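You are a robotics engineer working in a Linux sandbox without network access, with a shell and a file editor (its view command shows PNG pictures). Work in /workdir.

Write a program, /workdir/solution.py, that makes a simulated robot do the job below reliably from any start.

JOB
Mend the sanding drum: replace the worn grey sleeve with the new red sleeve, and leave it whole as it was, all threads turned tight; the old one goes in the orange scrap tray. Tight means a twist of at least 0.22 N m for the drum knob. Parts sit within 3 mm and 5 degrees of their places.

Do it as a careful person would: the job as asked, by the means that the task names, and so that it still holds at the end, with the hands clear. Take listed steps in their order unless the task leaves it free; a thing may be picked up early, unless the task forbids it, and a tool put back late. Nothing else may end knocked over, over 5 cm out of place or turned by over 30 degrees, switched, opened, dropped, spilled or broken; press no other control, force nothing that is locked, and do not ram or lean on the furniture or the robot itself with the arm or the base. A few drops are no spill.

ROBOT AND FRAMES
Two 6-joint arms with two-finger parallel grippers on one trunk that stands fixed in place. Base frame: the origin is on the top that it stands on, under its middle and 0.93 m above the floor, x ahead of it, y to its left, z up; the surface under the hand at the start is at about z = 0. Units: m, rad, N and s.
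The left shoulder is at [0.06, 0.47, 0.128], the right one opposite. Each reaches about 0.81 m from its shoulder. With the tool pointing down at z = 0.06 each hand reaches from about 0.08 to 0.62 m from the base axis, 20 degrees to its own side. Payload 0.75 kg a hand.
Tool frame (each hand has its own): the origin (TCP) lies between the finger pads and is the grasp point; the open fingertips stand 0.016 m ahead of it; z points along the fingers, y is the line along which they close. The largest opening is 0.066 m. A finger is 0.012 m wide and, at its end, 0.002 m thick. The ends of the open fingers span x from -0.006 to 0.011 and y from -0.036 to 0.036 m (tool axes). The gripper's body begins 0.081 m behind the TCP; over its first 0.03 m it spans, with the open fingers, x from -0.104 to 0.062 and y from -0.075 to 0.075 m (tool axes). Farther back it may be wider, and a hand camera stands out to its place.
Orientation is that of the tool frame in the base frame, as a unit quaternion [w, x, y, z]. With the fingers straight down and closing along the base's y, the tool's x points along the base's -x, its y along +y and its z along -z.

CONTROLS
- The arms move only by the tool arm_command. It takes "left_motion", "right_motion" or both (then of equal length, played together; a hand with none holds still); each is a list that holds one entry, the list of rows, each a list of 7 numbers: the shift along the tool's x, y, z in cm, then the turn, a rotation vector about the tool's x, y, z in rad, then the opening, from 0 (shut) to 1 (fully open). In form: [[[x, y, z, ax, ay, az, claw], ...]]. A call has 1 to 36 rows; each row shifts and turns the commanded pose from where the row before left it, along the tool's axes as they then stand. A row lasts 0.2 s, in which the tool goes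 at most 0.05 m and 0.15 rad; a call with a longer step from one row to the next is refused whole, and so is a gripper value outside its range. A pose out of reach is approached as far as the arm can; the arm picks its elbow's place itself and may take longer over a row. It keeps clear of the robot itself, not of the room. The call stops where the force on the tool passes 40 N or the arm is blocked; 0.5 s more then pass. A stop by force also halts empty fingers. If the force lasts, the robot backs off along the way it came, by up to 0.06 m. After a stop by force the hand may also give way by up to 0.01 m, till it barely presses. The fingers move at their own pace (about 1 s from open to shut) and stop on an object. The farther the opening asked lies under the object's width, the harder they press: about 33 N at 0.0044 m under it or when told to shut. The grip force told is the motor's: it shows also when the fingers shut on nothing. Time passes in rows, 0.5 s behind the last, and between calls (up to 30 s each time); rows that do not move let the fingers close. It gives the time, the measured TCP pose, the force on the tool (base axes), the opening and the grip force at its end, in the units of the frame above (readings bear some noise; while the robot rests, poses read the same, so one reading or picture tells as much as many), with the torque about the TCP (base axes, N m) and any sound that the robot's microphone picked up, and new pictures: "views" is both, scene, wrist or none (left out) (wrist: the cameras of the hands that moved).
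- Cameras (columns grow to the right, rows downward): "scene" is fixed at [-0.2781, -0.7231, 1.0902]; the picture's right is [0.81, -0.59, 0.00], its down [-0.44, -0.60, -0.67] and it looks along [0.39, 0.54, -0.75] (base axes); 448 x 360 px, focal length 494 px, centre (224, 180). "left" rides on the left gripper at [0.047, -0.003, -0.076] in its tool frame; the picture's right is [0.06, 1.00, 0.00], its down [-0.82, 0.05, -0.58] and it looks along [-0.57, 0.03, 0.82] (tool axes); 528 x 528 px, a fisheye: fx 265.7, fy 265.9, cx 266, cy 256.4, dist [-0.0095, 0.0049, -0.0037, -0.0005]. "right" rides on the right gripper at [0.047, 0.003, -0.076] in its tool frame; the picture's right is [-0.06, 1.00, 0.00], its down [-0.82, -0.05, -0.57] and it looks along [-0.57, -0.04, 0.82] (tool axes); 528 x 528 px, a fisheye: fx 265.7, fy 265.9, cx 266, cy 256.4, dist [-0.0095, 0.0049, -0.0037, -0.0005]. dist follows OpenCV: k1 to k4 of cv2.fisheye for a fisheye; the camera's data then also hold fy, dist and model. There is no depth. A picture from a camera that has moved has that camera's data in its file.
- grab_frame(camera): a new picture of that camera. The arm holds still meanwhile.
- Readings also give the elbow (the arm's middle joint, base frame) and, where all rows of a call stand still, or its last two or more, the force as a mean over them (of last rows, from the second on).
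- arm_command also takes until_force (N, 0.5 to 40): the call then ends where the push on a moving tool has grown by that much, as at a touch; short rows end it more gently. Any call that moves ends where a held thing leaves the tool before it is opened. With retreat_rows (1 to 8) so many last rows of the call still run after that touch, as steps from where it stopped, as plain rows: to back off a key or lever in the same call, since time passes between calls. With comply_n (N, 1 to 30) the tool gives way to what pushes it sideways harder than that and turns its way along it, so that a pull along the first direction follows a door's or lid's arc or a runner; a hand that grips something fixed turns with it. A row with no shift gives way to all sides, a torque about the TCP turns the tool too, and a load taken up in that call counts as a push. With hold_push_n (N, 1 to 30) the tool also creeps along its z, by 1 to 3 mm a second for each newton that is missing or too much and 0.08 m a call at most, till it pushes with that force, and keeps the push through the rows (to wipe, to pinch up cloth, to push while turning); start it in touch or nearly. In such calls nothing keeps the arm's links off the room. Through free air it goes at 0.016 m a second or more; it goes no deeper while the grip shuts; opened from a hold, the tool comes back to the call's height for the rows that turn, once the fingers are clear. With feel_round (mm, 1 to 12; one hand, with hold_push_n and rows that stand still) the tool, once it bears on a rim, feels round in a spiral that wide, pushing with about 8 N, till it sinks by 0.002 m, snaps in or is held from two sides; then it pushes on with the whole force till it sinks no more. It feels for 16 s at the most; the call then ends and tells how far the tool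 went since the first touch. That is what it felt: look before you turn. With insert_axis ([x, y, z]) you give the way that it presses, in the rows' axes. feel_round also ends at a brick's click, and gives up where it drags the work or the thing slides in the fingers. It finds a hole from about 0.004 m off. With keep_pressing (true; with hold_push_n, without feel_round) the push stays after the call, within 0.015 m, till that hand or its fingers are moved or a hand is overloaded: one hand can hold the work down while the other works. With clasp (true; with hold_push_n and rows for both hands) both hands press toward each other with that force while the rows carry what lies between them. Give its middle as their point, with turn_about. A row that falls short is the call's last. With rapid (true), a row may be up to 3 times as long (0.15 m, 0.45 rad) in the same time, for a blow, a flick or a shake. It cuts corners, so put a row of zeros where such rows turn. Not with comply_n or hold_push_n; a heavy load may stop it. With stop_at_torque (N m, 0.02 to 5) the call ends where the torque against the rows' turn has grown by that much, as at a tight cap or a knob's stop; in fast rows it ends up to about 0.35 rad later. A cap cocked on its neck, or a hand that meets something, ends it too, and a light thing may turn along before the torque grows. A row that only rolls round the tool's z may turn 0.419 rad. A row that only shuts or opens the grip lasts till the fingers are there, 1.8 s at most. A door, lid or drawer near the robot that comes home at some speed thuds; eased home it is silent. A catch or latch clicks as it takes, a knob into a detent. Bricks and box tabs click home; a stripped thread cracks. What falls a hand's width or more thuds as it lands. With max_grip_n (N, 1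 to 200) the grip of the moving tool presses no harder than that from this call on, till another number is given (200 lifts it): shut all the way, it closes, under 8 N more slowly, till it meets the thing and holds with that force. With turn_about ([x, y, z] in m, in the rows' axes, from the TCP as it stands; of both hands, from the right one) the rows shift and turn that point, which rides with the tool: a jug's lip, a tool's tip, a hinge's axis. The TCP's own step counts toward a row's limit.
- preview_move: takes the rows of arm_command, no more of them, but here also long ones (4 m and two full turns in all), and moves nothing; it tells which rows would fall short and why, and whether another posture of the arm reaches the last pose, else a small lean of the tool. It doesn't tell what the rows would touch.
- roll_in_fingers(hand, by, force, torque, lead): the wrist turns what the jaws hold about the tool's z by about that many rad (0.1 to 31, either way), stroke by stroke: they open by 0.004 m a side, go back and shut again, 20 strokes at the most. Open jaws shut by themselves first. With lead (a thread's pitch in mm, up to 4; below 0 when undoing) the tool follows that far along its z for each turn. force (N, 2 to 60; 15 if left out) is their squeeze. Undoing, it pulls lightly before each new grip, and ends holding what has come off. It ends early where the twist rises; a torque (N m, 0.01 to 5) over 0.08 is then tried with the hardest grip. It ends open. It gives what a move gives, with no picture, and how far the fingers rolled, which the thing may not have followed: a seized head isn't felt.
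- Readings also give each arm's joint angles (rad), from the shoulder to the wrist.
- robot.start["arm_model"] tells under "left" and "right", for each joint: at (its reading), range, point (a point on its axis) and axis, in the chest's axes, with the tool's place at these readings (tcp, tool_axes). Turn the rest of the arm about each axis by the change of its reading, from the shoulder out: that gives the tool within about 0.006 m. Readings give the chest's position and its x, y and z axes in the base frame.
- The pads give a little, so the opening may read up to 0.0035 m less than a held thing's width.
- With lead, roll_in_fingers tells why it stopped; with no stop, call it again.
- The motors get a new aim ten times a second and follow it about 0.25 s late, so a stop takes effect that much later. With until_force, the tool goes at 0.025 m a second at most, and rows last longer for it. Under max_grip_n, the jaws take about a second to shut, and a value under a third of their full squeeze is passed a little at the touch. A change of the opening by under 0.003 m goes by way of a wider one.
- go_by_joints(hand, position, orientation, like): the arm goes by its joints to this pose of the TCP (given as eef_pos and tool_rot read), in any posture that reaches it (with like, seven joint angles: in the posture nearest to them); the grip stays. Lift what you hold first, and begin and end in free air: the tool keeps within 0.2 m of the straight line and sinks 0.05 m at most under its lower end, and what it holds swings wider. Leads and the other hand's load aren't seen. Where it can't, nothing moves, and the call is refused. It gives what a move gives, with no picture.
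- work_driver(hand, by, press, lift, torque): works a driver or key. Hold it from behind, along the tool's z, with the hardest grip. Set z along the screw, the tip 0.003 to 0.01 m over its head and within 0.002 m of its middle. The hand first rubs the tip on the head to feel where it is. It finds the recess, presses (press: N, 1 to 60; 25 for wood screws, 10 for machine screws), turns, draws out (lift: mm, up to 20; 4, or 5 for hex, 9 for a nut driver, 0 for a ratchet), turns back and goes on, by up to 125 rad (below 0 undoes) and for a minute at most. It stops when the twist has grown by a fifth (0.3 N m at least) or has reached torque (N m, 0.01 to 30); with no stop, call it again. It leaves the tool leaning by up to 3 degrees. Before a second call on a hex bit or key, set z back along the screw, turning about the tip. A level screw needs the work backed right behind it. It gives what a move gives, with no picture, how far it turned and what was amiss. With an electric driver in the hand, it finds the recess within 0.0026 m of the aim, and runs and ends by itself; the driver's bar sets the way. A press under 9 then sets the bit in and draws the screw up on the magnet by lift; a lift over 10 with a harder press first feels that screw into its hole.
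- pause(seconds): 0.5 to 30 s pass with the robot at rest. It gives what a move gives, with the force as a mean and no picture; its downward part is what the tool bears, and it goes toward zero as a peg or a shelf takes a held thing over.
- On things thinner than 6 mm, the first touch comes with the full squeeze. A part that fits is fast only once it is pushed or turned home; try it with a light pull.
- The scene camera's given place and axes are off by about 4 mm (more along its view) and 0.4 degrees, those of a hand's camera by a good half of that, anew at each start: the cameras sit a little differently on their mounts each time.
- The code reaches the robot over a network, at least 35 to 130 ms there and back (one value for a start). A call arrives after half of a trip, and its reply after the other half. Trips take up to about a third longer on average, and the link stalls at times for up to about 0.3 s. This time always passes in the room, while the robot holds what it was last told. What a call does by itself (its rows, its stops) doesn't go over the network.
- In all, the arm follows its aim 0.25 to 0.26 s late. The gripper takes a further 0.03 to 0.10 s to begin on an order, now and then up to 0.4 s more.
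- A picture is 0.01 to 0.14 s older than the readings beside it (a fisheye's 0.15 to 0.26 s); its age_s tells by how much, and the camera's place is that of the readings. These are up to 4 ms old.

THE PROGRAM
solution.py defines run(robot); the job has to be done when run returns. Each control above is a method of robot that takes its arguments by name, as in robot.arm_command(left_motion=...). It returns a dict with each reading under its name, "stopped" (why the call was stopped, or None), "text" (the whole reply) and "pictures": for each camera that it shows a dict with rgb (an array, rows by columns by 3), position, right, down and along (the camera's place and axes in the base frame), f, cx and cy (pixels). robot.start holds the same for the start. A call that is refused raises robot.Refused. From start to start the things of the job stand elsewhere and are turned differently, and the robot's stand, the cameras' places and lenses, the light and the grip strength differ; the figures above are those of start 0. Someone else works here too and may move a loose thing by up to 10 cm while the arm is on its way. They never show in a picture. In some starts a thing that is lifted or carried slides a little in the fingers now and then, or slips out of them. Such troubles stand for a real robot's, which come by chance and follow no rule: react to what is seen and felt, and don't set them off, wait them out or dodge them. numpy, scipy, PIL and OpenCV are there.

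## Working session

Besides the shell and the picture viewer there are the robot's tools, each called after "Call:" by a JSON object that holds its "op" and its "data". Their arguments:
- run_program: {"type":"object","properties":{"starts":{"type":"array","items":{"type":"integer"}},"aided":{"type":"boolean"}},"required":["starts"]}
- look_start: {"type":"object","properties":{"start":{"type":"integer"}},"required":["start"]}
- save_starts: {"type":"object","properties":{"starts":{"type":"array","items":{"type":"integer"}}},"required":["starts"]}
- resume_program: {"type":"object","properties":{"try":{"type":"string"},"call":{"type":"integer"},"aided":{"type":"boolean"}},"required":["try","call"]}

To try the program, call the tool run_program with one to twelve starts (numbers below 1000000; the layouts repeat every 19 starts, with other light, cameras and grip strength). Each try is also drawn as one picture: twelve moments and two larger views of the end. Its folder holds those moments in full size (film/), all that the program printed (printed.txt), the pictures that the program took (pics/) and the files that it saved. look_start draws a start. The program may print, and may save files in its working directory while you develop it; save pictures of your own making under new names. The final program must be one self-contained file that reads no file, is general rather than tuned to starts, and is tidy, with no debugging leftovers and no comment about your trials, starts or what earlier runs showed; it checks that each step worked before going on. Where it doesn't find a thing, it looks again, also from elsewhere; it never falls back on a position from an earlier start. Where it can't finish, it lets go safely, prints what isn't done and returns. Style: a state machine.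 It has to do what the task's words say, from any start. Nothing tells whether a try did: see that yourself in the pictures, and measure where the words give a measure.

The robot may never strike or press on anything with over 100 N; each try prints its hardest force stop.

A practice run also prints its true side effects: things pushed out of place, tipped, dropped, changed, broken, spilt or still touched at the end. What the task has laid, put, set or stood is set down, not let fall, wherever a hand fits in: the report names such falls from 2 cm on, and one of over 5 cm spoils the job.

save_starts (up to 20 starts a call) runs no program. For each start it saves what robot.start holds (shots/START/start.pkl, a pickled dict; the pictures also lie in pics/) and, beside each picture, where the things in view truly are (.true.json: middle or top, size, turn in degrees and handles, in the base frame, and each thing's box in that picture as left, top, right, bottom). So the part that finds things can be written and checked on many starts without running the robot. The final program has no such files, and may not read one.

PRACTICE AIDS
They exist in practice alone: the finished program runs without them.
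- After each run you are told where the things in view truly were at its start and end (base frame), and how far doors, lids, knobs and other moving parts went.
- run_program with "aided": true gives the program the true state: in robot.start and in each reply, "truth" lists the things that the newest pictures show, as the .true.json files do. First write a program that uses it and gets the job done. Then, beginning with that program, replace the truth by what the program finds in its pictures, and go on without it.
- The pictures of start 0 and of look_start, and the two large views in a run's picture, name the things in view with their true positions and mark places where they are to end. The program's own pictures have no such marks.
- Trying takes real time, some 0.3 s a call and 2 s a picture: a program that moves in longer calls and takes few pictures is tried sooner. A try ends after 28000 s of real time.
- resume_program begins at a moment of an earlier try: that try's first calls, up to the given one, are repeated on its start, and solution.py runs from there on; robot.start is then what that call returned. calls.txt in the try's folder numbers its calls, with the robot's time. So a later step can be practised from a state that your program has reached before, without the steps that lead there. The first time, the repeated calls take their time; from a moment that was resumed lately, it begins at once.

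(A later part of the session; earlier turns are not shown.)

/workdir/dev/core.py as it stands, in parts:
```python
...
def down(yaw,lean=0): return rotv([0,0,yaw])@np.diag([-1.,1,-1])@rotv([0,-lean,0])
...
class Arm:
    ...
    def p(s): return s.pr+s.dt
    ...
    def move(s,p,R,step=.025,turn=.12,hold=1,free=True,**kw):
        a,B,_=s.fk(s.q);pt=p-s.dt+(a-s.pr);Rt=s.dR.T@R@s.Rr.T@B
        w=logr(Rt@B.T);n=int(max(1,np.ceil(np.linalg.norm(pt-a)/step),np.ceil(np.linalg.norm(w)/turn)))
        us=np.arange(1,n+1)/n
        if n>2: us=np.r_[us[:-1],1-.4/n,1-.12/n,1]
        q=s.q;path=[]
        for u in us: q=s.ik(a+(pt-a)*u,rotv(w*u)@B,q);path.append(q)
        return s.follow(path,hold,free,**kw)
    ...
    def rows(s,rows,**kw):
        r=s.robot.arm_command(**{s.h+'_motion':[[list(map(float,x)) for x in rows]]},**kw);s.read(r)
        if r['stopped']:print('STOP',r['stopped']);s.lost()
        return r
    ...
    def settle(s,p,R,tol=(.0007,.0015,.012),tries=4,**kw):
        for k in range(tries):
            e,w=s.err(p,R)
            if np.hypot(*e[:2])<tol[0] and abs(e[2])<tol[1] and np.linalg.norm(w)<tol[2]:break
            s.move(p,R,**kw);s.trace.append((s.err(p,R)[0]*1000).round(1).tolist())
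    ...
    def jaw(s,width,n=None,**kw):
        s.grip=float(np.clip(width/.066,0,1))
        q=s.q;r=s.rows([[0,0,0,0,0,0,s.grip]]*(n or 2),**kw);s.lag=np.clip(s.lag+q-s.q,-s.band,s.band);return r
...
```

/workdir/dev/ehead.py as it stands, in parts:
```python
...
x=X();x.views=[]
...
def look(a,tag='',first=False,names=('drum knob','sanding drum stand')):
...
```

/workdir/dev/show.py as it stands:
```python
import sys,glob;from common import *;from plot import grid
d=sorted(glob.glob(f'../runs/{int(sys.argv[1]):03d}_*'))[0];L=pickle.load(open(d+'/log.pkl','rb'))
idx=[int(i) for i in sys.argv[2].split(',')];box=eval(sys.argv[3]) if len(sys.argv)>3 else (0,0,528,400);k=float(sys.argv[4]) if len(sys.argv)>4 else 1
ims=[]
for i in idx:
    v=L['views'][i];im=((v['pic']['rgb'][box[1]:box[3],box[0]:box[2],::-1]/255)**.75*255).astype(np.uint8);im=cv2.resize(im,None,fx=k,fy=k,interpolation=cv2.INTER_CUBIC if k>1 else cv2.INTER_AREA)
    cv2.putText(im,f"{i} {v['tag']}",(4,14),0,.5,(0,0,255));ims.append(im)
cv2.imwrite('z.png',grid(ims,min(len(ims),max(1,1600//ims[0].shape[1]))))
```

View /workdir/dev/z.png

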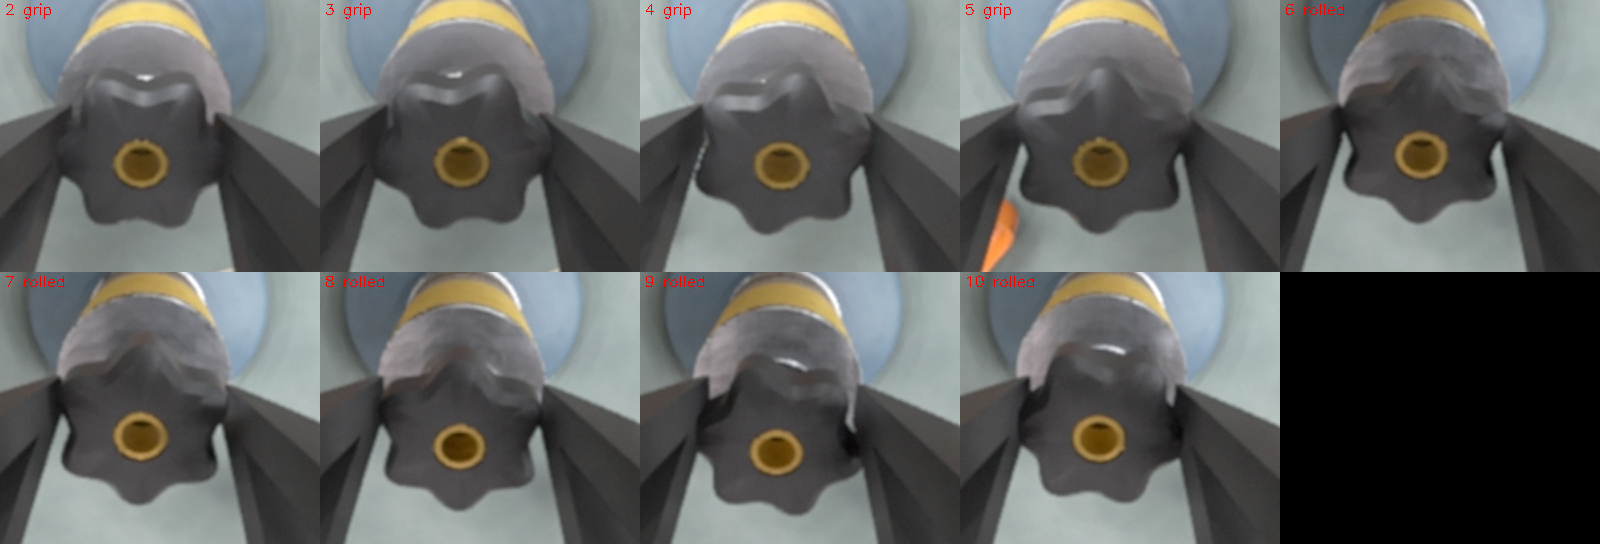

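```bash
cd /workdir/dev; cat > e4.py <<'E'
def roll(a,ang,step=.3,dz=0,hold=1,**kw):
    n=int(np.ceil(abs(ang)/step));r=a.rows([[0,0,dz*100/n,0,0,ang/n,a.grip]]*n+[[0,0,0,0,0,0,a.grip]]*hold,**kw);a.lag[5]=np.sign(a.ax[5]@a.R0[:,2]*ang)*a.band[5];return r
def yawof(a): return np.arctan2(-a.R[0,1],a.R[1,1])
def at(n):
    return np.array(x.T[n]['centre'])
def main(robot,A):
    L,Rt=A['left'],A['right'];c=np.array(x.T['sanding drum stand']['centre']);c[2]=0
    Rt.move(c+[0,-.2,.25],down(np.pi/2));Rt.move(c+[0,-.16,.17],down(np.pi/2,.9))
    a=L;yaw=np.radians(x.T['drum knob']['yaw']);yaw=(yaw+np.pi/6)%(np.pi/3)-np.pi/6
    R=down(yaw);a.move(c+[0,.03,.215],R);a.settle(c+[0,0,.195],R);look(a,'hover')
    a.move(c+[0,0,.165],R,step=.008);a.settle(c+[0,0,.165],R);look(a,'down')
    roll(a,np.pi,.4);print(a.q)
    for k in range(12):
        look(a,'pre');c=at('drum knob');ky=np.radians(x.T['drum knob']['yaw']);yw=yawof(a);yw+=(ky-yw+np.pi/6)%(np.pi/3)-np.pi/6
        a.trace.clear();a.settle(c+[0,0,.017],down(yw),tries=6,tol=(.0006,.002,.012))
        a.jaw(0,3,max_grip_n=25);print('stroke',k,a.open,a.p,len(a.trace))
        roll(a,-5*np.pi/3,step=.3,dz=-.0012);print('   ',a.p,a.F,a.T,a.open,a.q)
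        look(a,'rolled')
        if at('drum knob')[2]>.1555 or at('drum knob')[2]<c[2]+.0001 and k>5:break
        a.jaw(.055,3);roll(a,5*np.pi/3,step=.4)
    look(Rt,'side')
E
cat core.py ehead.py e4.py > ../solution.py
```

```text
(no output)
```

Call:
{"op": "run_program", "data": {"starts": [7], "aided": true}}

```text
start 7: the program ran to its end; ended at 135 s after 86 calls; force stops 0; side effects: sd knob is still touched; picture: runs/007_start7/film.png
truly, at the start (base frame, m): sanding drum stand middle [0.273, 0.013, 0.079], turned -82.0 degrees; new red sleeve middle [0.212, 0.158, 0.03], turned -149.0 degrees; yellow sleeve middle [0.273, 0.013, 0.104], turned -82.0 degrees; flange washer middle [0.273, 0.013, 0.129], turned -82.0 degrees; drum knob middle [0.273, 0.013, 0.146], turned -82.0 degrees; worn grey sleeve middle [0.273, 0.013, 0.066], turned -82.0 degrees; scrap top [0.264, -0.173, 0.015], turned -88.0 degrees; orange scrap tray middle [0.264, -0.173, 0.025], turned -88.0 degrees; sanding drum kit board middle [0.305, 0.049, 0.006], turned -88.0 degrees; sanding drum leaflet middle [0.614, -0.033, 0.133], turned -82.0 degrees
truly, at the end (base frame, m): sanding drum stand middle [0.267, 0.019, 0.079], turned -87.0 degrees; new red sleeve middle [0.212, 0.159, 0.03], turned -149.0 degrees; yellow sleeve middle [0.268, 0.019, 0.104], turned -87.0 degrees; flange washer middle [0.268, 0.019, 0.129], turned -87.0 degrees; drum knob middle [0.268, 0.019, 0.157], turned 155.0 degrees; worn grey sleeve middle [0.268, 0.019, 0.066], turned -87.0 degrees; scrap top [0.264, -0.173, 0.015], turned -88.0 degrees; orange scrap tray middle [0.264, -0.173, 0.025], turned -88.0 degrees; sanding drum kit board middle [0.305, 0.049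, 0.006], turned -88.0 degrees; sanding drum leaflet middle [0.614, -0.033, 0.133], turned -82.0 degrees
2.  -1.1] o 0.0547 F [ 1.6 -2.2 -0.7] [('drumsta', [0.269, 0.018, 0.079], -85.0, 0), ('drumkno', [0.269, 0.018, 0.15], 37.0, 0)]
stroke 4 0.0344 [0.2682 0.0172 0.1664] 0
    [0.2682 0.018  0.1675] [ 0.3 -0.9 -4.4] [ 0.19 -0.28 -0.04] 0.0344 [1.127 0.473 1.101 0.047 1.538 2.838]
[11] rolled l 159 0.17 p [0.2683 0.0178 0.168 ] tilt [ 0.3 -0.2] dt [ 4.5 -0.6  1. ] [ 2.3 -2.1 -1.1] o 0.0344 F [ 0.3 -0.9 -4.4] [('drumsta', [0.268, 0.018, 0.079], -86.0, 0), ('drumkno', [0.268, 0.018, 0.152], -23.0, 0)]
[12] pre l 100 0.27 p [0.2684 0.0177 0.1697] tilt [ 0.4 -0.5] dt [ 4.3 -0.5  0.8] [ 2.3 -2.1 -1.3] o 0.0546 F [ 2.1 -3.9 -0.3] [('drumsta', [0.268, 0.018, 0.079], -86.0, 0), ('drumkno', [0.268, 0.018, 0.152], -23.0, 0)]
stroke 5 0.0345 [0.2677 0.0171 0.1672] 6
    [0.2679 0.0173 0.1681] [-3.9  4.8 -1.2] [-0.05 -0.57 -0.01] 0.0345 [1.126 0.482 1.087 0.054 1.553 2.833]
[13] rolled l 160 0.22 p [0.2686 0.017  0.1683] tilt [-0.3  0.1] dt [ 5.  -0.8  1. ] [ 2.4 -2.1 -1.2] o 0.0345 F [-3.9  4.8 -1.2] [('drumsta', [0.268, 0.018, 0.079], -86.0, 0), ('drumkno', [0.268, 0.018, 0.153], -84.0, 0)]
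[14] pre l 78 0.16 p [0.2694 0.0175 0.1676] tilt [-0.3  0. ] dt [ 4.4 -0.8  0.5] [ 2.3 -2.2 -1.2] o 0.0545 F [-3.1  6.3 -1.7] [('drumsta', [0.268, 0.018, 0.079], -86.0, 0), ('drumkno', [0.268, 0.018, 0.153], -84.0, 0)]
stroke 6 0.0346 [0.2684 0.0172 0.1726] 3
    [0.2673 0.0181 0.1737] [ 1.2 -5.7 -1.3] [ 0.25  0.04 -0.05] 0.0346 [1.127 0.469 1.087 0.052 1.557 2.808]
[15] rolled l 153 0.18 p [0.268  0.0184 0.1742] tilt [-0.1 -0.4] dt [ 5.1 -0.5  1. ] [ 2.3 -1.9 -1.1] o 0.0346 F [ 1.2 -5.7 -1.3] [('drumsta', [0.267, 0.019, 0.079], -87.0, 0), ('drumkno', [0.267, 0.02, 0.154], -145.0, 1)]
[16] pre l 133 0.2 p [0.2696 0.0197 0.1769] tilt [ 0.  -0.3] dt [ 4.7 -0.9  0.7] [ 2.4 -2.1 -1.1] o 0.0555 F [ 0.1 -0.5 -1.5] [('drumsta', [0.267, 0.019, 0.079], -87.0, 0), ('drumkno', [0.267, 0.019, 0.154], -145.0, 0)]
stroke 7 0.0345 [0.2667 0.018  0.1705] 5
    [0.2679 0.0176 0.1741] [ 0.8 -3.1 -1.4] [-0.14  0.   -0.02] 0.0345 [1.126 0.469 1.089 0.052 1.552 2.796]
[17] rolled l 152 0.17 p [0.2684 0.0183 0.1742] tilt [ 0.1 -0.5] dt [ 5.2 -0.2  0.8] [ 2.4 -2.  -1.2] o 0.0345 F [ 0.8 -3.1 -1.4] [('drumsta', [0.267, 0.019, 0.079], -87.0, 0), ('drumkno', [0.268, 0.019, 0.157], 155.0, 1)]
[18] side r 189 0.29 p [ 0.2703 -0.1478  0.1611] tilt [-0.6 44.5] dt [-7.6  1.6 -3.8] [ 1.4  2.5 -6.4] o 0.066 F [1.  0.6 4.2] [('drumsta', [0.267, 0.019, 0.079], -87.0, 0), ('drumkno', [0.268, 0.019, 0.157], 155.0, 1)]
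```

```bash
cd /workdir/dev; sed -n 5,22p ../runs/007_start7/printed.txt | cut -c1-230
cat >> ehead.py <<'E'
_log=open('log.txt','w')
def print(*a):
    _log.write(' '.join(str(i) for i in a)+'\n');_log.flush()
def roll(a,ang,step=.3,dz=0,hold=1,**kw):
    n=int(np.ceil(abs(ang)/step));r=a.rows([[0,0,dz*100/n,0,0,ang/n,a.grip]]*n+[[0,0,0,0,0,0,a.grip]]*hold,**kw);a.lag[5]=np.sign(a.ax[5]@a.R0[:,2]*ang)*a.band[5];return r
def yawof(a): return np.arctan2(-a.R[0,1],a.R[1,1])
def at(n): return np.array(x.T[n]['centre'])
def P(c,z): return np.array([c[0],c[1],z])
E
cat > e4.py <<'E'
def main(robot,A):
    L,Rt=A['left'],A['right'];c=np.array(x.T['sanding drum stand']['centre']);c[2]=0
    Rt.move(c+[0,-.2,.25],down(np.pi/2));Rt.move(c+[0,-.16,.17],down(np.pi/2,.9))
    a=L;yaw=np.radians(x.T['drum knob']['yaw']);yaw=(yaw+np.pi/6)%(np.pi/3)-np.pi/6
    R=down(yaw);a.move(c+[0,.03,.215],R);a.settle(c+[0,0,.195],R);look(a,'hover')
    a.move(c+[0,0,.165],R,step=.008);a.settle(c+[0,0,.165],R);look(a,'down')
    roll(a,np.pi,.4);print(a.q)
    for k in range(9):
        look(a,'pre');c=at('drum knob');ky=np.radians(x.T['drum knob']['yaw']);yw=yawof(a);yw+=(ky-yw+np.pi/6)%(np.pi/3)-np.pi/6
        a.trace.clear();a.settle(c+[0,0,.017],down(yw),tries=6,tol=(.0006,.002,.012))
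        a.jaw(0,3,max_grip_n=12);print('stroke',k,a.open,a.p,len(a.trace))
        roll(a,-5*np.pi/3,step=.3,dz=-.0012);print('   ',a.p,a.F,a.T,a.open,a.q)
        look(a,'rolled')
        if k==7:break
        a.jaw(.055,3);roll(a,5*np.pi/3,step=.4)
    a.jaw(0,2,max_grip_n=200)
    R=down(yawof(a));a.move(P(c,.2),R,step=.005);look(a,'knob up');look(Rt,'side')
    if at('sanding drum stand')[2]>.08: return
    roll(a,2.3,.3);R=down(0)
    def put(a,p,z,name,w):
        a.move(P(p,.2),R);a.move(P(p,z+.015),R);look(a,'over',names=(name,));a.settle(P(p,z+.01),R)
        for d in(.004,0,-.004): a.move(P(p,z+d),R,free=False);print('   down',d,a.p,a.F)
        look(a,'set',names=(name,));a.jaw(w,3);a.move(P(p,z+.03),R,step=.01);a.move(P(p,.12),R);look(a,'left',names=(name,));a.move(P(p,.215),R)
    def take(a,name,z,zup):
        c=at('sanding drum stand');a.jaw(.066,1);a.move(P(c,.215),R);a.settle(P(c,.19),R);look(a,'hover '+name,names=(name,));a.settle(P(c,.18),R)
        a.move(P(c,z+.003),R,step=.01);look(a,'down',names=(name,));a.settle(P(c,z),R);a.jaw(0,3);look(a,'grip',names=(name,));look(Rt,'side')
        for zz in np.linspace(z,zup,5)[1:]: a.move(P(c,zz),R,step=.006,free=False);look(a,'up',names=(name,'sanding drum stand'))
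        look(Rt,'side')
    put(a,[.39,.13],.011+a.p[2]-at('drum knob')[2]+.0115,'drum knob',.055)
    take(a,'flange washer',.145,.2);put(a,[.37,.22],.011+a.p[2]-at('flange washer')[2]+.006,'flange washer',.066)
    take(a,'yellow sleeve',.125,.205);put(a,[.30,.28],.011+a.p[2]-at('yellow sleeve')[2]+.019,'yellow sleeve',.066)
    take(a,'worn grey sleeve',.087,.205)
E
cat core.py ehead.py e4.py > ../solution.py
```

```text
[ 1.124  0.518  1.037  0.054  1.571 -2.377]
[2] pre l 92 0.16 p [0.2722 0.0126 0.1648] tilt [-0.3  0. ] dt [4.5 1.6 0.7] [ 2.2 -2.1 -0.9] o 0.0661 F [ 1.4 -1.2 -2.4] [('drumsta', [0.273, 0.013, 0.079], -82.0, 0), ('drumkno', [0.273, 0.013, 0.146], -82.0, 0)]
stroke 0 0.0346 [0.2734 0.013  0.1638] 1
    [0.2728 0.0151 0.165 ] [ 0.2  1.5 -4.9] [-0.03  0.15 -0.02] 0.0346 [1.124 0.508 1.052 0.045 1.562 2.836]
[3] rolled l 153 0.16 p [0.273  0.0135 0.1654] tilt [0.2 0.3] dt [ 4.7 -0.   1.1] [ 2.3 -2.1 -1.1] o 0.0346 F [ 0.2  1.5 -4.9] [('drumsta', [0.273, 0.015, 0.079], -80.0, 1), ('drumkno', [0.273, 0.015, 0.148], -142.0, 1)]
[4] pre l 120 0.13 p [0.2734 0.0133 0.1674] tilt [0.3 0.1] dt [4.6 0.1 0.8] [ 2.3 -2.1 -1. ] o 0.0543 F [ 3.9 -7.5  2.7] [('drumsta', [0.274, 0.014, 0.079], -79.0, 0), ('drumkno', [0.274, 0.014, 0.147], -142.0, 0)]
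stroke 1 0.0344 [0.2744 0.0137 0.164 ] 2
    [0.2743 0.0137 0.1647] [-0.3 -1.8 -6.8] [-0.21 -0.45 -0.06] 0.0344 [1.119 0.501 1.066 0.054 1.545 2.84 ]
[5] rolled l 161 0.18 p [0.2748 0.0132 0.1649] tilt [-0.1 -0.4] dt [ 5.1 -0.4  1. ] [ 2.4 -2.  -1.2] o 0.0344 F [-0.3 -1.8 -6.8] [('drumsta', [0.274, 0.015, 0.079], -79.0, 0), ('drumkno', [0.274, 0.015, 0.148], 157.0, 0)]
[6] pre l 99 0.15 p [0.2746 0.0153 0.1659] tilt [-0.2  0.1] dt [ 4.3 -1.   0.7] [ 2.4 -2.1 -1.2] o 0.0543 F [ 0.1 -0.1 -1.6] [('drumsta', [0.274, 0.015, 0.079], -79.0, 0), ('drumkno', [0.274, 0.015, 0.148], 157.0, 0)]
stroke 2 0.0344 [0.2727 0.0135 0.1643] 6
    [0.2716 0.0165 0.1661] [-1.8  1.  -9. ] [-0.02 -0.19 -0.05] 0.0344 [1.117 0.497 1.068 0.061 1.566 2.817]
[7] rolled l 158 0.21 p [0.2723 0.0168 0.1664] tilt [-0.9  0.4] dt [ 5.  -0.7  1. ] [ 2.4 -2.  -1.2] o 0.0344 F [-1.8  1.  -9. ] [('drumsta', [0.271, 0.017, 0.079], -84.0, 1), ('drumkno', [0.272, 0.017, 0.15], 97.0, 1)]
[8] pre l 106 0.15 p [0.2743 0.0154 0.1686] tilt [-0.4 -0.3] dt [ 4.3 -1.   0.6] [ 2.4 -2.1 -1.1] o 0.0556 F [ 4.3 -8.1  1.6] [('drumsta', [0.27, 0.018, 0.079], -84.0, 0), ('drumkno', [0.27, 0.018, 0.149], 98.0, 0)]
stroke 3 0.0344 [0.269  0.0162 0.1645] 4
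    [0.2688 0.0172 0.1656] [ 0.2 -2.1 -4.9] [ 0.23 -0.11 -0.04] 0.0344 [1.127 0.476 1.103 0.047 1.536 2.836]
[9] rolled l 153 0.16 p [0.2696 0.0177 0.1661] tilt [ 0.2 -0.1] dt [ 5.1 -0.5  1.1] [ 2.3 -2.  -1.3] o 0.0344 F [ 0.2 -2.1 -4.9] [('drumsta', [0.269, 0.018, 0.079], -85.0, 0), ('drumkno', [0.269, 0.018, 0.151], 37.0, 0)]
[10] pre l 86 0.27 p [0.2688 0.0183 0.1662] tilt [ 0.1 -0.2] dt [ 4.4 -0.4  0.5] [ 2.3 -2.  -1.1] o 0.0547 F [ 1.6 -2.2 -0.7] [('drumsta', [0.269, 0.018, 0.079], -85.0, 0), ('drumkno', [0.269, 0.018, 0.15], 37.0, 0)]
```

Call:
{"op": "run_program", "data": {"starts": [7], "aided": true}}

```text
start 7: the program ran to its end; ended at 290 s after 213 calls; force stops 0; side effects: sd worn is still touched; picture: runs/008_start7/film.png
truly, at the start (base frame, m): sanding drum stand middle [0.273, 0.013, 0.079], turned -82.0 degrees; new red sleeve middle [0.212, 0.158, 0.03], turned -149.0 degrees; yellow sleeve middle [0.273, 0.013, 0.104], turned -82.0 degrees; flange washer middle [0.273, 0.013, 0.129], turned -82.0 degrees; drum knob middle [0.273, 0.013, 0.146], turned -82.0 degrees; worn grey sleeve middle [0.273, 0.013, 0.066], turned -82.0 degrees; scrap top [0.264, -0.173, 0.015], turned -88.0 degrees; orange scrap tray middle [0.264, -0.173, 0.025], turned -88.0 degrees; sanding drum kit board middle [0.305, 0.049, 0.006], turned -88.0 degrees; sanding drum leaflet middle [0.614, -0.033, 0.133], turned -82.0 degrees
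truly, at the end (base frame, m): sanding drum stand middle [0.275, 0.016, 0.079], turned -78.0 degrees; new red sleeve middle [0.212, 0.158, 0.03], turned -149.0 degrees; yellow sleeve middle [0.299, 0.279, 0.03], turned -78.0 degrees; flange washer middle [0.367, 0.23, 0.017], turned -77.0 degrees; drum knob middle [0.389, 0.131, 0.023], turned 60.0 degrees; worn grey sleeve middle [0.276, 0.016, 0.183], turned -79.0 degrees; scrap top [0.264, -0.173, 0.015], turned -88.0 degrees; orange scrap tray middle [0.264, -0.173, 0.025], turned -88.0 degrees; sanding drum kit board middle [0.305, 0.049, 0.006], turned -88.0 degrees; sanding drum leaflet middle [0.614, -0.033, 0.133], turned -82.0 degrees
```

```bash
cd /workdir/dev; sed -n '36,200p' ../runs/008_start7/log.txt | sed 's/dt \[[^o]*o /o /' | cut -c1-200
```

```text
    [0.2748 0.0161 0.1707] [-1.3  1.1 -2.8] [-0.13 -0.12  0.  ] 0.0348 [1.119 0.494 1.059 0.045 1.562 2.829]
[17] rolled l 154 0.17 p [0.2753 0.0162 0.1707] tilt [ 0.2 -0.1] o 0.0348 F [-1.3  1.1 -2.8] [('drumsta', [0.275, 0.016, 0.079], -78.0, 0), ('drumkno', [0.275, 0.017, 0.157], 157.0, 1)]
[18] knob up l 165 0.16 p [0.2759 0.0149 0.1946] tilt [-0.1  0.4] o 0.0346 F [-5.  11.  -5.5] [('drumsta', [0.275, 0.016, 0.079], -78.0, 0), ('drumkno', [0.275, 0.016, 0.181], 157.0, 1)]
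[19] side r 187 0.21 p [ 0.271  -0.1462  0.1614] tilt [-0.6 44.5] o 0.066 F [0.9 0.8 4. ] [('drumsta', [0.275, 0.016, 0.079], -78.0, 0), ('drumkno', [0.275, 0.016, 0.181], 157.0, 1)]
[20] over l 24 0.31 p [0.3897 0.1292 0.056 ] tilt [-0.4  0.3] o 0.0346 F [ 1.5 -1.2  3.1] [('drumkno', [0.388, 0.132, 0.044], 58.0, 1)]
   down 0.004 [0.3916 0.1294 0.0418] [-2.3  2.5  0.3]
   down 0 [0.3905 0.1289 0.039 ] [-0.6 -0.1  1.9]
   down -0.004 [0.3911 0.1284 0.0352] [ 1.6 -1.2  2.6]
[21] set l 23 0.22 p [0.391  0.1284 0.0351] tilt [ 0.1 -0.2] o 0.0346 F [ 1.6 -1.2  2.6] [('drumkno', [0.389, 0.131, 0.023], 60.0, 1)]
[22] left l 76 0.23 p [0.3913 0.1313 0.1198] tilt [0.3 0.2] o 0.0547 F [ 1.   0.6 -4.1] [('drumkno', [0.389, 0.131, 0.023], 60.0, 0)]
[23] hover flange washer l 202 0.21 p [0.275  0.0181 0.1904] tilt [ 1.1 -1.4] o 0.0661 F [  6.9 -11.4   2.2] [('flanwas', [0.275, 0.016, 0.129], -78.0, 0)]
[24] down l 138 0.19 p [0.2758 0.0174 0.1476] tilt [ 0.2 -0.2] o 0.0661 F [-0.3 -1.4  2.9] [('flanwas', [0.275, 0.016, 0.129], -78.0, 0)]
[25] grip l 115 0.19 p [0.276  0.0153 0.1458] tilt [ 0. -0.] o 0.0245 F [-0.2  0.4  6.9] [('flanwas', [0.275, 0.015, 0.129], -77.0, 0)]
[26] side r 186 0.24 p [ 0.2715 -0.1463  0.1615] tilt [-0.7 44.5] o 0.066 F [0.9 0.8 4. ] [('drumsta', [0.275, 0.016, 0.079], -78.0, 0), ('drumkno', [0.389, 0.13, 0.023], 60.0, 0)]
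[27] up l 140 0.16 p [0.2756 0.017  0.1594] tilt [ 0.  -0.3] o 0.0245 F [ 0.   0.2 -3.8] [('drumsta', [0.275, 0.016, 0.079], -78.0, 0), ('flanwas', [0.275, 0.016, 0.143], -77.0, 0)]
[28] up l 157 0.15 p [0.2768 0.0156 0.1735] tilt [-0.1 -0.2] o 0.0244 F [-4.3 11.  -4.4] [('drumsta', [0.275, 0.016, 0.079], -78.0, 0), ('flanwas', [0.275, 0.014, 0.156], -77.0, 0)]
[29] up l 174 0.15 p [0.2759 0.016  0.1865] tilt [ 0.4 -0.1] o 0.0244 F [-4.   9.8 -4.3] [('drumsta', [0.275, 0.016, 0.079], -78.0, 0), ('flanwas', [0.275, 0.014, 0.169], -77.0, 1)]
[30] up l 200 0.18 p [0.2741 0.0162 0.2006] tilt [0.1 0.1] o 0.0244 F [0.4 0.3 1.5] [('drumsta', [0.275, 0.016, 0.079], -78.0, 0), ('flanwas', [0.273, 0.013, 0.183], -77.0, 0)]
[31] side r 187 0.21 p [ 0.2719 -0.1465  0.1616] tilt [-0.8 44.5] o 0.066 F [0.9 0.8 4. ] [('drumsta', [0.275, 0.016, 0.079], -78.0, 0), ('drumkno', [0.389, 0.13, 0.023], 60.0, 0)]
[32] over l 48 0.15 p [0.3702 0.217  0.0486] tilt [-1.1  0.8] o 0.0244 F [ 1.1 -1.   2.1] [('flanwas', [0.367, 0.217, 0.033], -79.0, 2)]
   down 0.004 [0.3691 0.2199 0.0378] [-0.7  1.   1.8]
   down 0 [0.3697 0.2201 0.0338] [ 0.1 -0.2  1.6]
   down -0.004 [0.3705 0.2195 0.0325] [-1.4  1.7 13.1]
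[33] set l 37 0.19 p [0.3707 0.2189 0.0325] tilt [ 0.2 -0.3] o 0.0244 F [-1.4  1.7 13.1] [('flanwas', [0.368, 0.219, 0.017], -77.0, 0)]
[34] left l 67 0.16 p [0.3701 0.2214 0.1196] tilt [0.4 0.3] o 0.0657 F [ 0.3  0.  -3.8] [('flanwas', [0.367, 0.23, 0.017], -77.0, 0)]
[35] hover yellow sleeve l 199 0.19 p [0.2762 0.0147 0.1885] tilt [ 1.  -0.4] o 0.0657 F [-4.9  9.7 -3.9] [('yellsle', [0.275, 0.016, 0.104], -78.0, 0)]
[36] down l 101 0.21 p [0.2782 0.0154 0.1272] tilt [-0.2  0.1] o 0.0657 F [ 0.7 -2.1  2.9] [('yellsle', [0.275, 0.016, 0.104], -78.0, 0)]
[37] grip l 105 0.22 p [0.2742 0.0159 0.1255] tilt [ 0.4 -0.1] o 0.0495 F [ 2.4 -6.   1.1] [('yellsle', [0.275, 0.016, 0.104], -78.0, 0)]
[38] side r 186 0.19 p [ 0.2723 -0.1467  0.1617] tilt [-0.8 44.5] o 0.066 F [0.9 0.8 4. ] [('drumsta', [0.275, 0.016, 0.079], -78.0, 0), ('drumkno', [0.389, 0.131, 0.023], 60.0, 0)]
[39] up l 123 0.16 p [0.2736 0.0169 0.1453] tilt [ 0.4 -0.3] o 0.0495 F [-0.4 -1.  -4.3] [('drumsta', [0.275, 0.016, 0.079], -78.0, 0), ('yellsle', [0.275, 0.016, 0.124], -78.0, 0)]
[40] up l 163 0.17 p [0.2742 0.0165 0.1677] tilt [ 0.2 -0.4] o 0.0495 F [-3.4  9.1 -3.7] [('drumsta', [0.275, 0.016, 0.079], -78.0, 0), ('yellsle', [0.275, 0.016, 0.146], -78.0, 0)]
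[41] up l 170 0.17 p [0.2741 0.0169 0.1874] tilt [ 0.3 -0.5] o 0.0495 F [-4.9 10.1 -4. ] [('drumsta', [0.275, 0.016, 0.079], -78.0, 0), ('yellsle', [0.275, 0.016, 0.166], -78.0, 1)]
[42] up l 197 0.17 p [0.2737 0.0171 0.2077] tilt [-0.1 -0.4] o 0.0495 F [-5.6 10.6 -5.3] [('drumsta', [0.275, 0.016, 0.079], -78.0, 0), ('yellsle', [0.274, 0.016, 0.186], -78.0, 1)]
[43] side r 190 0.22 p [ 0.2729 -0.1469  0.1619] tilt [-0.9 44.5] o 0.066 F [0.9 0.8 4. ] [('drumsta', [0.275, 0.016, 0.079], -78.0, 0), ('drumkno', [0.389, 0.131, 0.023], 60.0, 0)]
[44] over l 64 0.19 p [0.2999 0.2797 0.0696] tilt [-0.8  0.3] o 0.0495 F [0.9 0.7 3. ] [('yellsle', [0.3, 0.28, 0.042], -80.0, 4)]
   down 0.004 [0.2991 0.2799 0.058 ] [-3.4  1.3 13. ]
   down 0 [0.2989 0.2796 0.0575] [-6.5  3.3 24.9]
   down -0.004 [0.2995 0.2796 0.0554] [-4.8  4.2 27.6]
[45] set l 59 0.22 p [0.2996 0.2792 0.0555] tilt [ 0.7 -0.5] o 0.0495 F [-4.8  4.2 27.6] [('yellsle', [0.299, 0.279, 0.03], -78.0, 0)]
[46] left l 93 0.28 p [0.2998 0.281  0.1197] tilt [ 0.4 -0. ] o 0.0655 F [ 0.2 -0.8 -5.1] [('yellsle', [0.299, 0.279, 0.03], -78.0, 0)]
[47] hover worn grey sleeve l 186 0.17 p [0.2759 0.0145 0.1878] tilt [ 0.9 -0.5] o 0.0655 F [ 2.9 -5.8 -1. ] [('greysle', [0.275, 0.016, 0.066], -78.0, 0)]
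[48] down l 54 0.26 p [0.2743 0.0144 0.0932] tilt [ 0.2 -0.1] o 0.0655 F [ 1.3 -1.   2.5] [('greysle', [0.275, 0.016, 0.066], -78.0, 0)]
[49] grip l 18 0.23 p [0.2742 0.0159 0.0863] tilt [-0.1 -0.2] o 0.0495 F [-4.1  5.5  1.3] [('greysle', [0.275, 0.017, 0.066], -78.0, 0)]
[50] side r 182 0.21 p [ 0.273  -0.1475  0.1619] tilt [-0.9 44.5] o 0.066 F [0.9 0.8 4. ] [('drumsta', [0.275, 0.016, 0.079], -78.0, 0), ('drumkno', [0.389, 0.13, 0.023], 60.0, 0)]
[51] up l 71 0.23 p [0.2748 0.0169 0.1077] tilt [-0.3  0.6] o 0.0495 F [ 0.2 -3.9 -4.8] [('drumsta', [0.275, 0.016, 0.079], -78.0, 0), ('greysle', [0.275, 0.017, 0.088], -79.0, 0)]
[52] up l 118 0.16 p [0.2753 0.016  0.1401] tilt [-0.3  1.1] o 0.0495 F [-0.5  0.4 -4. ] [('drumsta', [0.275, 0.016, 0.079], -78.0, 0), ('greysle', [0.276, 0.016, 0.12], -79.0, 0)]
[53] up l 156 0.16 p [0.2745 0.0176 0.167 ] tilt [-0.3  1.1] o 0.0495 F [-0.2 -0.8 -4.8] [('drumsta', [0.275, 0.016, 0.079], -78.0, 0), ('greysle', [0.276, 0.017, 0.147], -79.0, 0)]
[54] up l 183 0.15 p [0.2752 0.0173 0.2038] tilt [-0.2  0.4] o 0.0495 F [-4.4  9.4 -3.6] [('drumsta', [0.275, 0.016, 0.079], -78.0, 0), ('greysle', [0.276, 0.016, 0.183], -79.0, 0)]
[55] side r 190 0.18 p [ 0.2735 -0.1477  0.162 ] tilt [-1.  44.5] o 0.066 F [0.9 0.8 4. ] [('drumsta', [0.275, 0.016, 0.079], -78.0, 0), ('drumkno', [0.389, 0.131, 0.023], 60.0, 0)]
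```

```bash
cd /workdir/dev; python3 show.py 8 18,23,29,30,35,41,42,47,54,22,34,46 "(70,20,470,330)" 1; cp z.png z1.png; python3 show.py 8 19,26,31,38,43,55 "(215,100,345,290)" 2; python3 -c "
import cv2,numpy as np
a=cv2.imread('z1.png');b=cv2.imread('z.png')[::-1,::-1];b=np.pad(b,((0,0),(0,a.shape[1]-b.shape[1]),(0,0)))
cv2.imwrite('z.png',np.vstack([a,b]))"
```

```text
(no output)
```

View /workdir/dev/z.png

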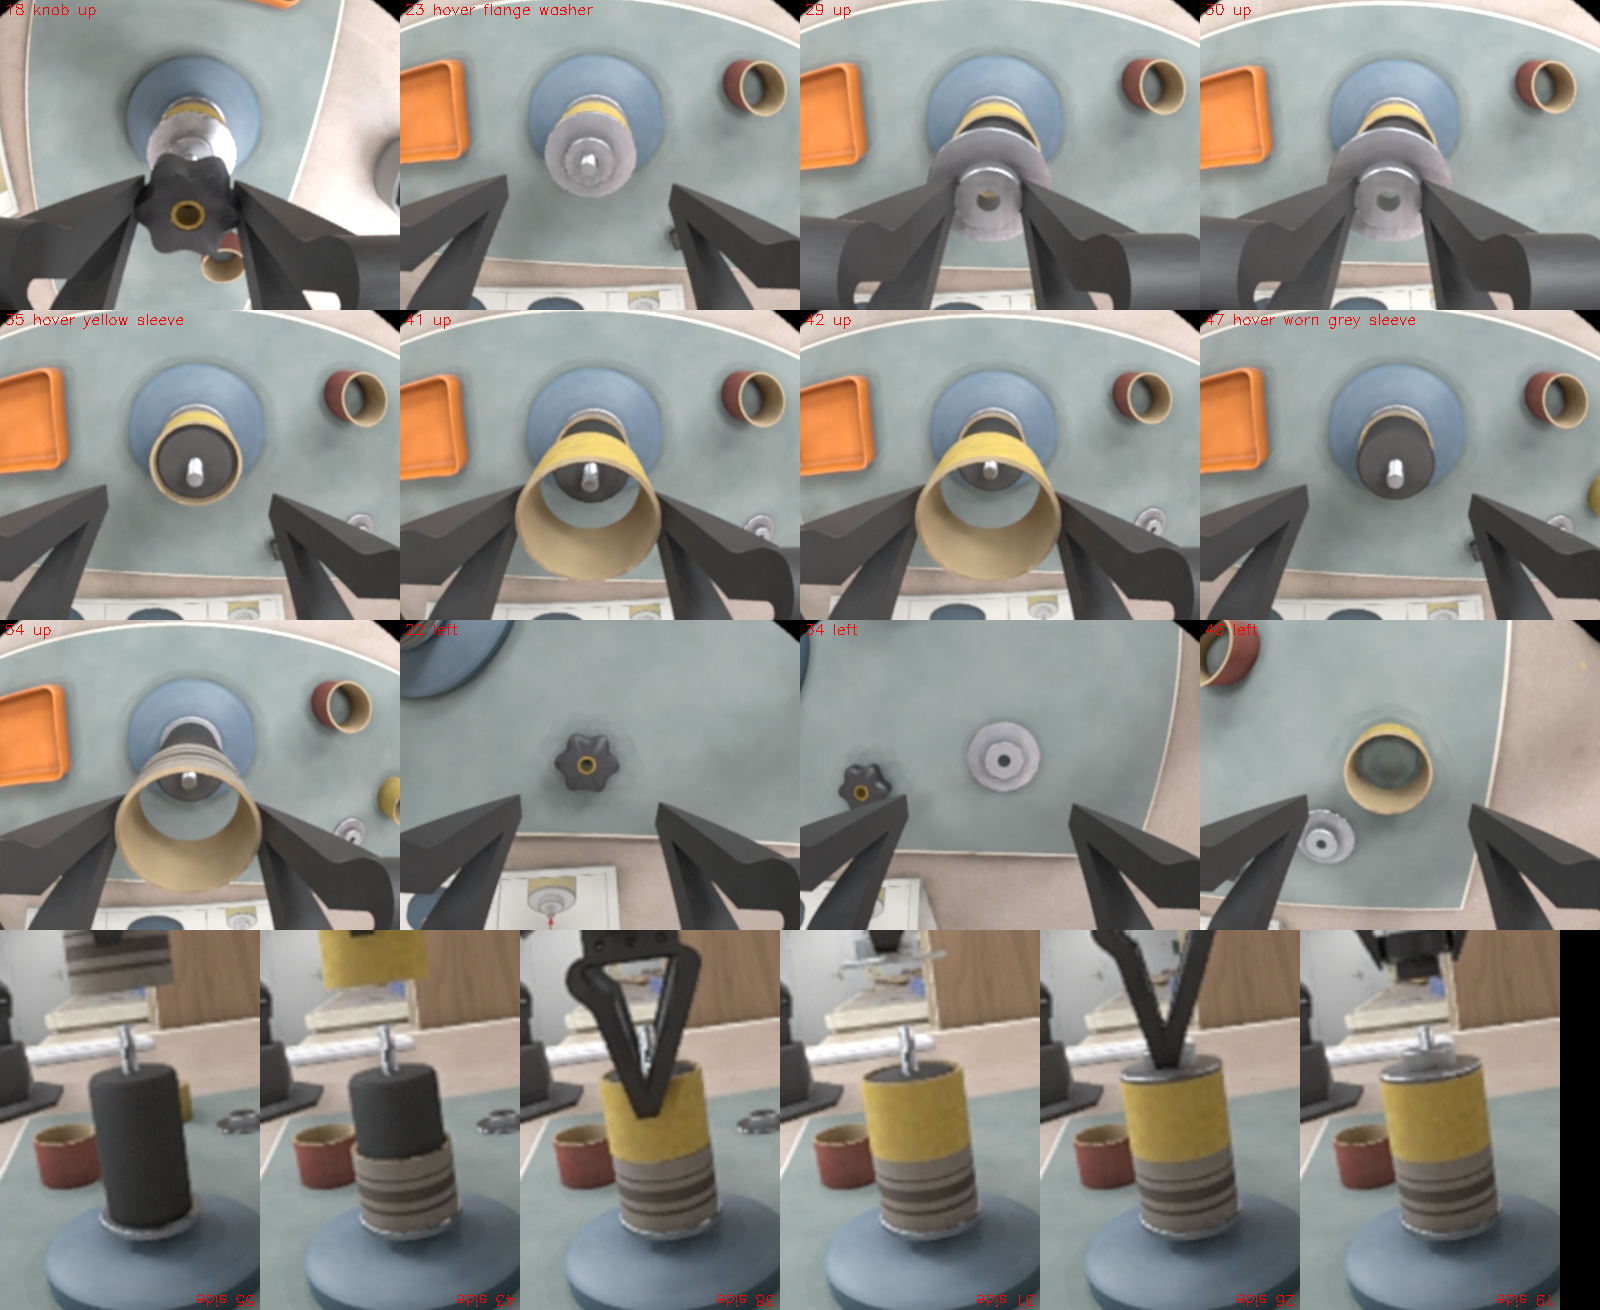

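```bash
cd /workdir/dev; cat > mkres.py <<'E'
import sys,glob,pickle,base64
d=sorted(glob.glob(f'../runs/{int(sys.argv[1]):03d}_*'))[0];L=pickle.load(open(d+'/log.pkl','rb'));L.pop('views')
print(f'''
def setup(robot):
    import base64
    L=pickle.loads(base64.b64decode({base64.b64encode(pickle.dumps(L))!r}));x.b=L['b'];x.T=L['T'];A={{}}
    for h,d in L['arms'].items():
        a=Arm.__new__(Arm);a.__dict__.update(d);a.robot=robot;A[h]=a
    return A
''')
E
cat > e5.py <<'E'
def main(robot,A):
    a,Rt=A['left'],A['right'];R=down(0);S='sanding drum stand'
    def insert(name,half,ztop,zin,off,Rr=None):
        Rr=R if Rr is None else Rr
        look(a,'pre',names=(name,S));g=a.p-at(name);c=at(S)+[*off,0]
        hov=P(c,ztop+half+.004)+g;a.move(hov+[0,0,.003],Rr,step=.008);a.settle(hov,Rr);look(a,'hover',names=(name,S));hov=P(c,ztop+half+.004)+a.p-at(name);a.settle(hov,Rr,tries=6);look(a,f'hover {off}',names=(name,S))
        for z in zin:
            a.move(P(hov,z+half+g[2]),Rr,step=.002,free=False);look(a,f'in {z}',names=(name,S))
        return hov
    def out(z=.205):
        a.move(P(a.p,z),R,step=.008)
    def take(name,z,w=.066,Rr=R):
        a.jaw(w,1);c=at(name);a.move(P(c,.215),Rr);a.move(P(c,.11),Rr);look(a,'hover '+name,names=(name,));c=at(name);a.settle(P(c,z+.04),Rr)
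        a.move(P(c,z+.003),Rr,step=.01);a.settle(P(c,z),Rr);a.jaw(0,3);look(a,'grip',names=(name,));a.move(P(c,.205),Rr,step=.012);a.move(P(at(S),.205),Rr,step=.012)
    for off in((.002,0),(0,.002),(-.0035,0),(0,-.0035)):
        print('---',off);insert('worn grey sleeve',.019,.123,(.118,.11),off);out(.175)
    print('--- home');insert('worn grey sleeve',.019,.123,(.11,.08,.05,.046),(0,0));a.jaw(.062,2);out(.215)
    print('--- yellow');take('yellow sleeve',.051);insert('yellow sleeve',.019,.123,(.11,.088,.084),(0,0));a.jaw(.062,2);out(.215)
    print('--- washer');take('flange washer',.0335,.05)
    for off in((.001,0),(0,.0015),(-.002,0),(0,-.003)):
        print('---',off);insert('flange washer',.006,.146,(.142,.136),off);out(.18)
    insert('flange washer',.006,.146,(.14,.126,.123),(0,0));a.jaw(.04,2);out(.215);look(a,'end',names=tuple(x.T))
E
python3 mkres.py 8 > res.py; cat core.py ehead.py res.py e5.py > ../solution.py; tail -2 ../runs/008_start7/calls.txt
```

```text
212 289.5 s grab_frame
213 289.7 s grab_frame
```

Call:
{"op": "resume_program", "data": {"try": "008_start7", "call": 213, "aided": true}}

```text
start 7: the program crashed; ended at 531 s after 211 calls; force stops 0; side effects: none; picture: runs/009_start7/film.png
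truly, at the start (base frame, m): sanding drum stand middle [0.273, 0.013, 0.079], turned -82.0 degrees; new red sleeve middle [0.212, 0.158, 0.03], turned -149.0 degrees; yellow sleeve middle [0.273, 0.013, 0.104], turned -82.0 degrees; flange washer middle [0.273, 0.013, 0.129], turned -82.0 degrees; drum knob middle [0.273, 0.013, 0.146], turned -82.0 degrees; worn grey sleeve middle [0.273, 0.013, 0.066], turned -82.0 degrees; scrap top [0.264, -0.173, 0.015], turned -88.0 degrees; orange scrap tray middle [0.264, -0.173, 0.025], turned -88.0 degrees; sanding drum kit board middle [0.305, 0.049, 0.006], turned -88.0 degrees; sanding drum leaflet middle [0.614, -0.033, 0.133], turned -82.0 degrees
truly, at the end (base frame, m): sanding drum stand middle [0.274, 0.015, 0.079], turned -79.0 degrees; new red sleeve middle [0.212, 0.158, 0.03], turned -149.0 degrees; yellow sleeve middle [0.274, 0.015, 0.104], turned -78.0 degrees; flange washer middle [0.273, 0.015, 0.129], turned -67.0 degrees; drum knob middle [0.389, 0.131, 0.023], turned 59.0 degrees; worn grey sleeve middle [0.274, 0.015, 0.066], turned -79.0 degrees; scrap top [0.264, -0.173, 0.015], turned -88.0 degrees; orange scrap tray middle [0.264, -0.173, 0.025], turned -88.0 degrees; sanding drum kit board middle [0.305, 0.049, 0.006], turned -88.0 degrees; sanding drum leaflet middle [0.614, -0.033, 0.133], turned -82.0 degrees
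Traceback (most recent call last):
  File "solution.py", line 193, in run
    try: main(robot,A)
         ~~~~^^^^^^^^^
  File "solution.py", line 234, in main
    insert('flange washer',.006,.146,(.14,.126,.123),(0,0));a.jaw(.04,2);out(.215);look(a,'end',names=tuple(x.T))
                                                                                   ~~~~^^^^^^^^^^^^^^^^^^^^^^^^^^
  File "solution.py", line 180, in look
    print(f'[{len(x.views)-1}]',tag,a.h[0],n,round(rms,2),'p',a.p,'tilt',np.degrees(a.R[:2,2]).round(1),'dt',(a.dt*1000).round(1),np.degrees(logr(a.dR)).round(1),'o',a.open,'F',a.F,tr(r,names))
                                                                                                                                                                                     ~~^^^^^^^^^
  File "solution.py", line 172, in tr
    return [(t['name'].split()[-2][:4]+t['name'].split()[-1][:3],t['centre'],t['yaw'],t['tilt']) for t in r.get('truth',[]) if t['name'] in names]
             ~~~~~~~~~~~~~~~~~^^^^
IndexError: list index out of range
```

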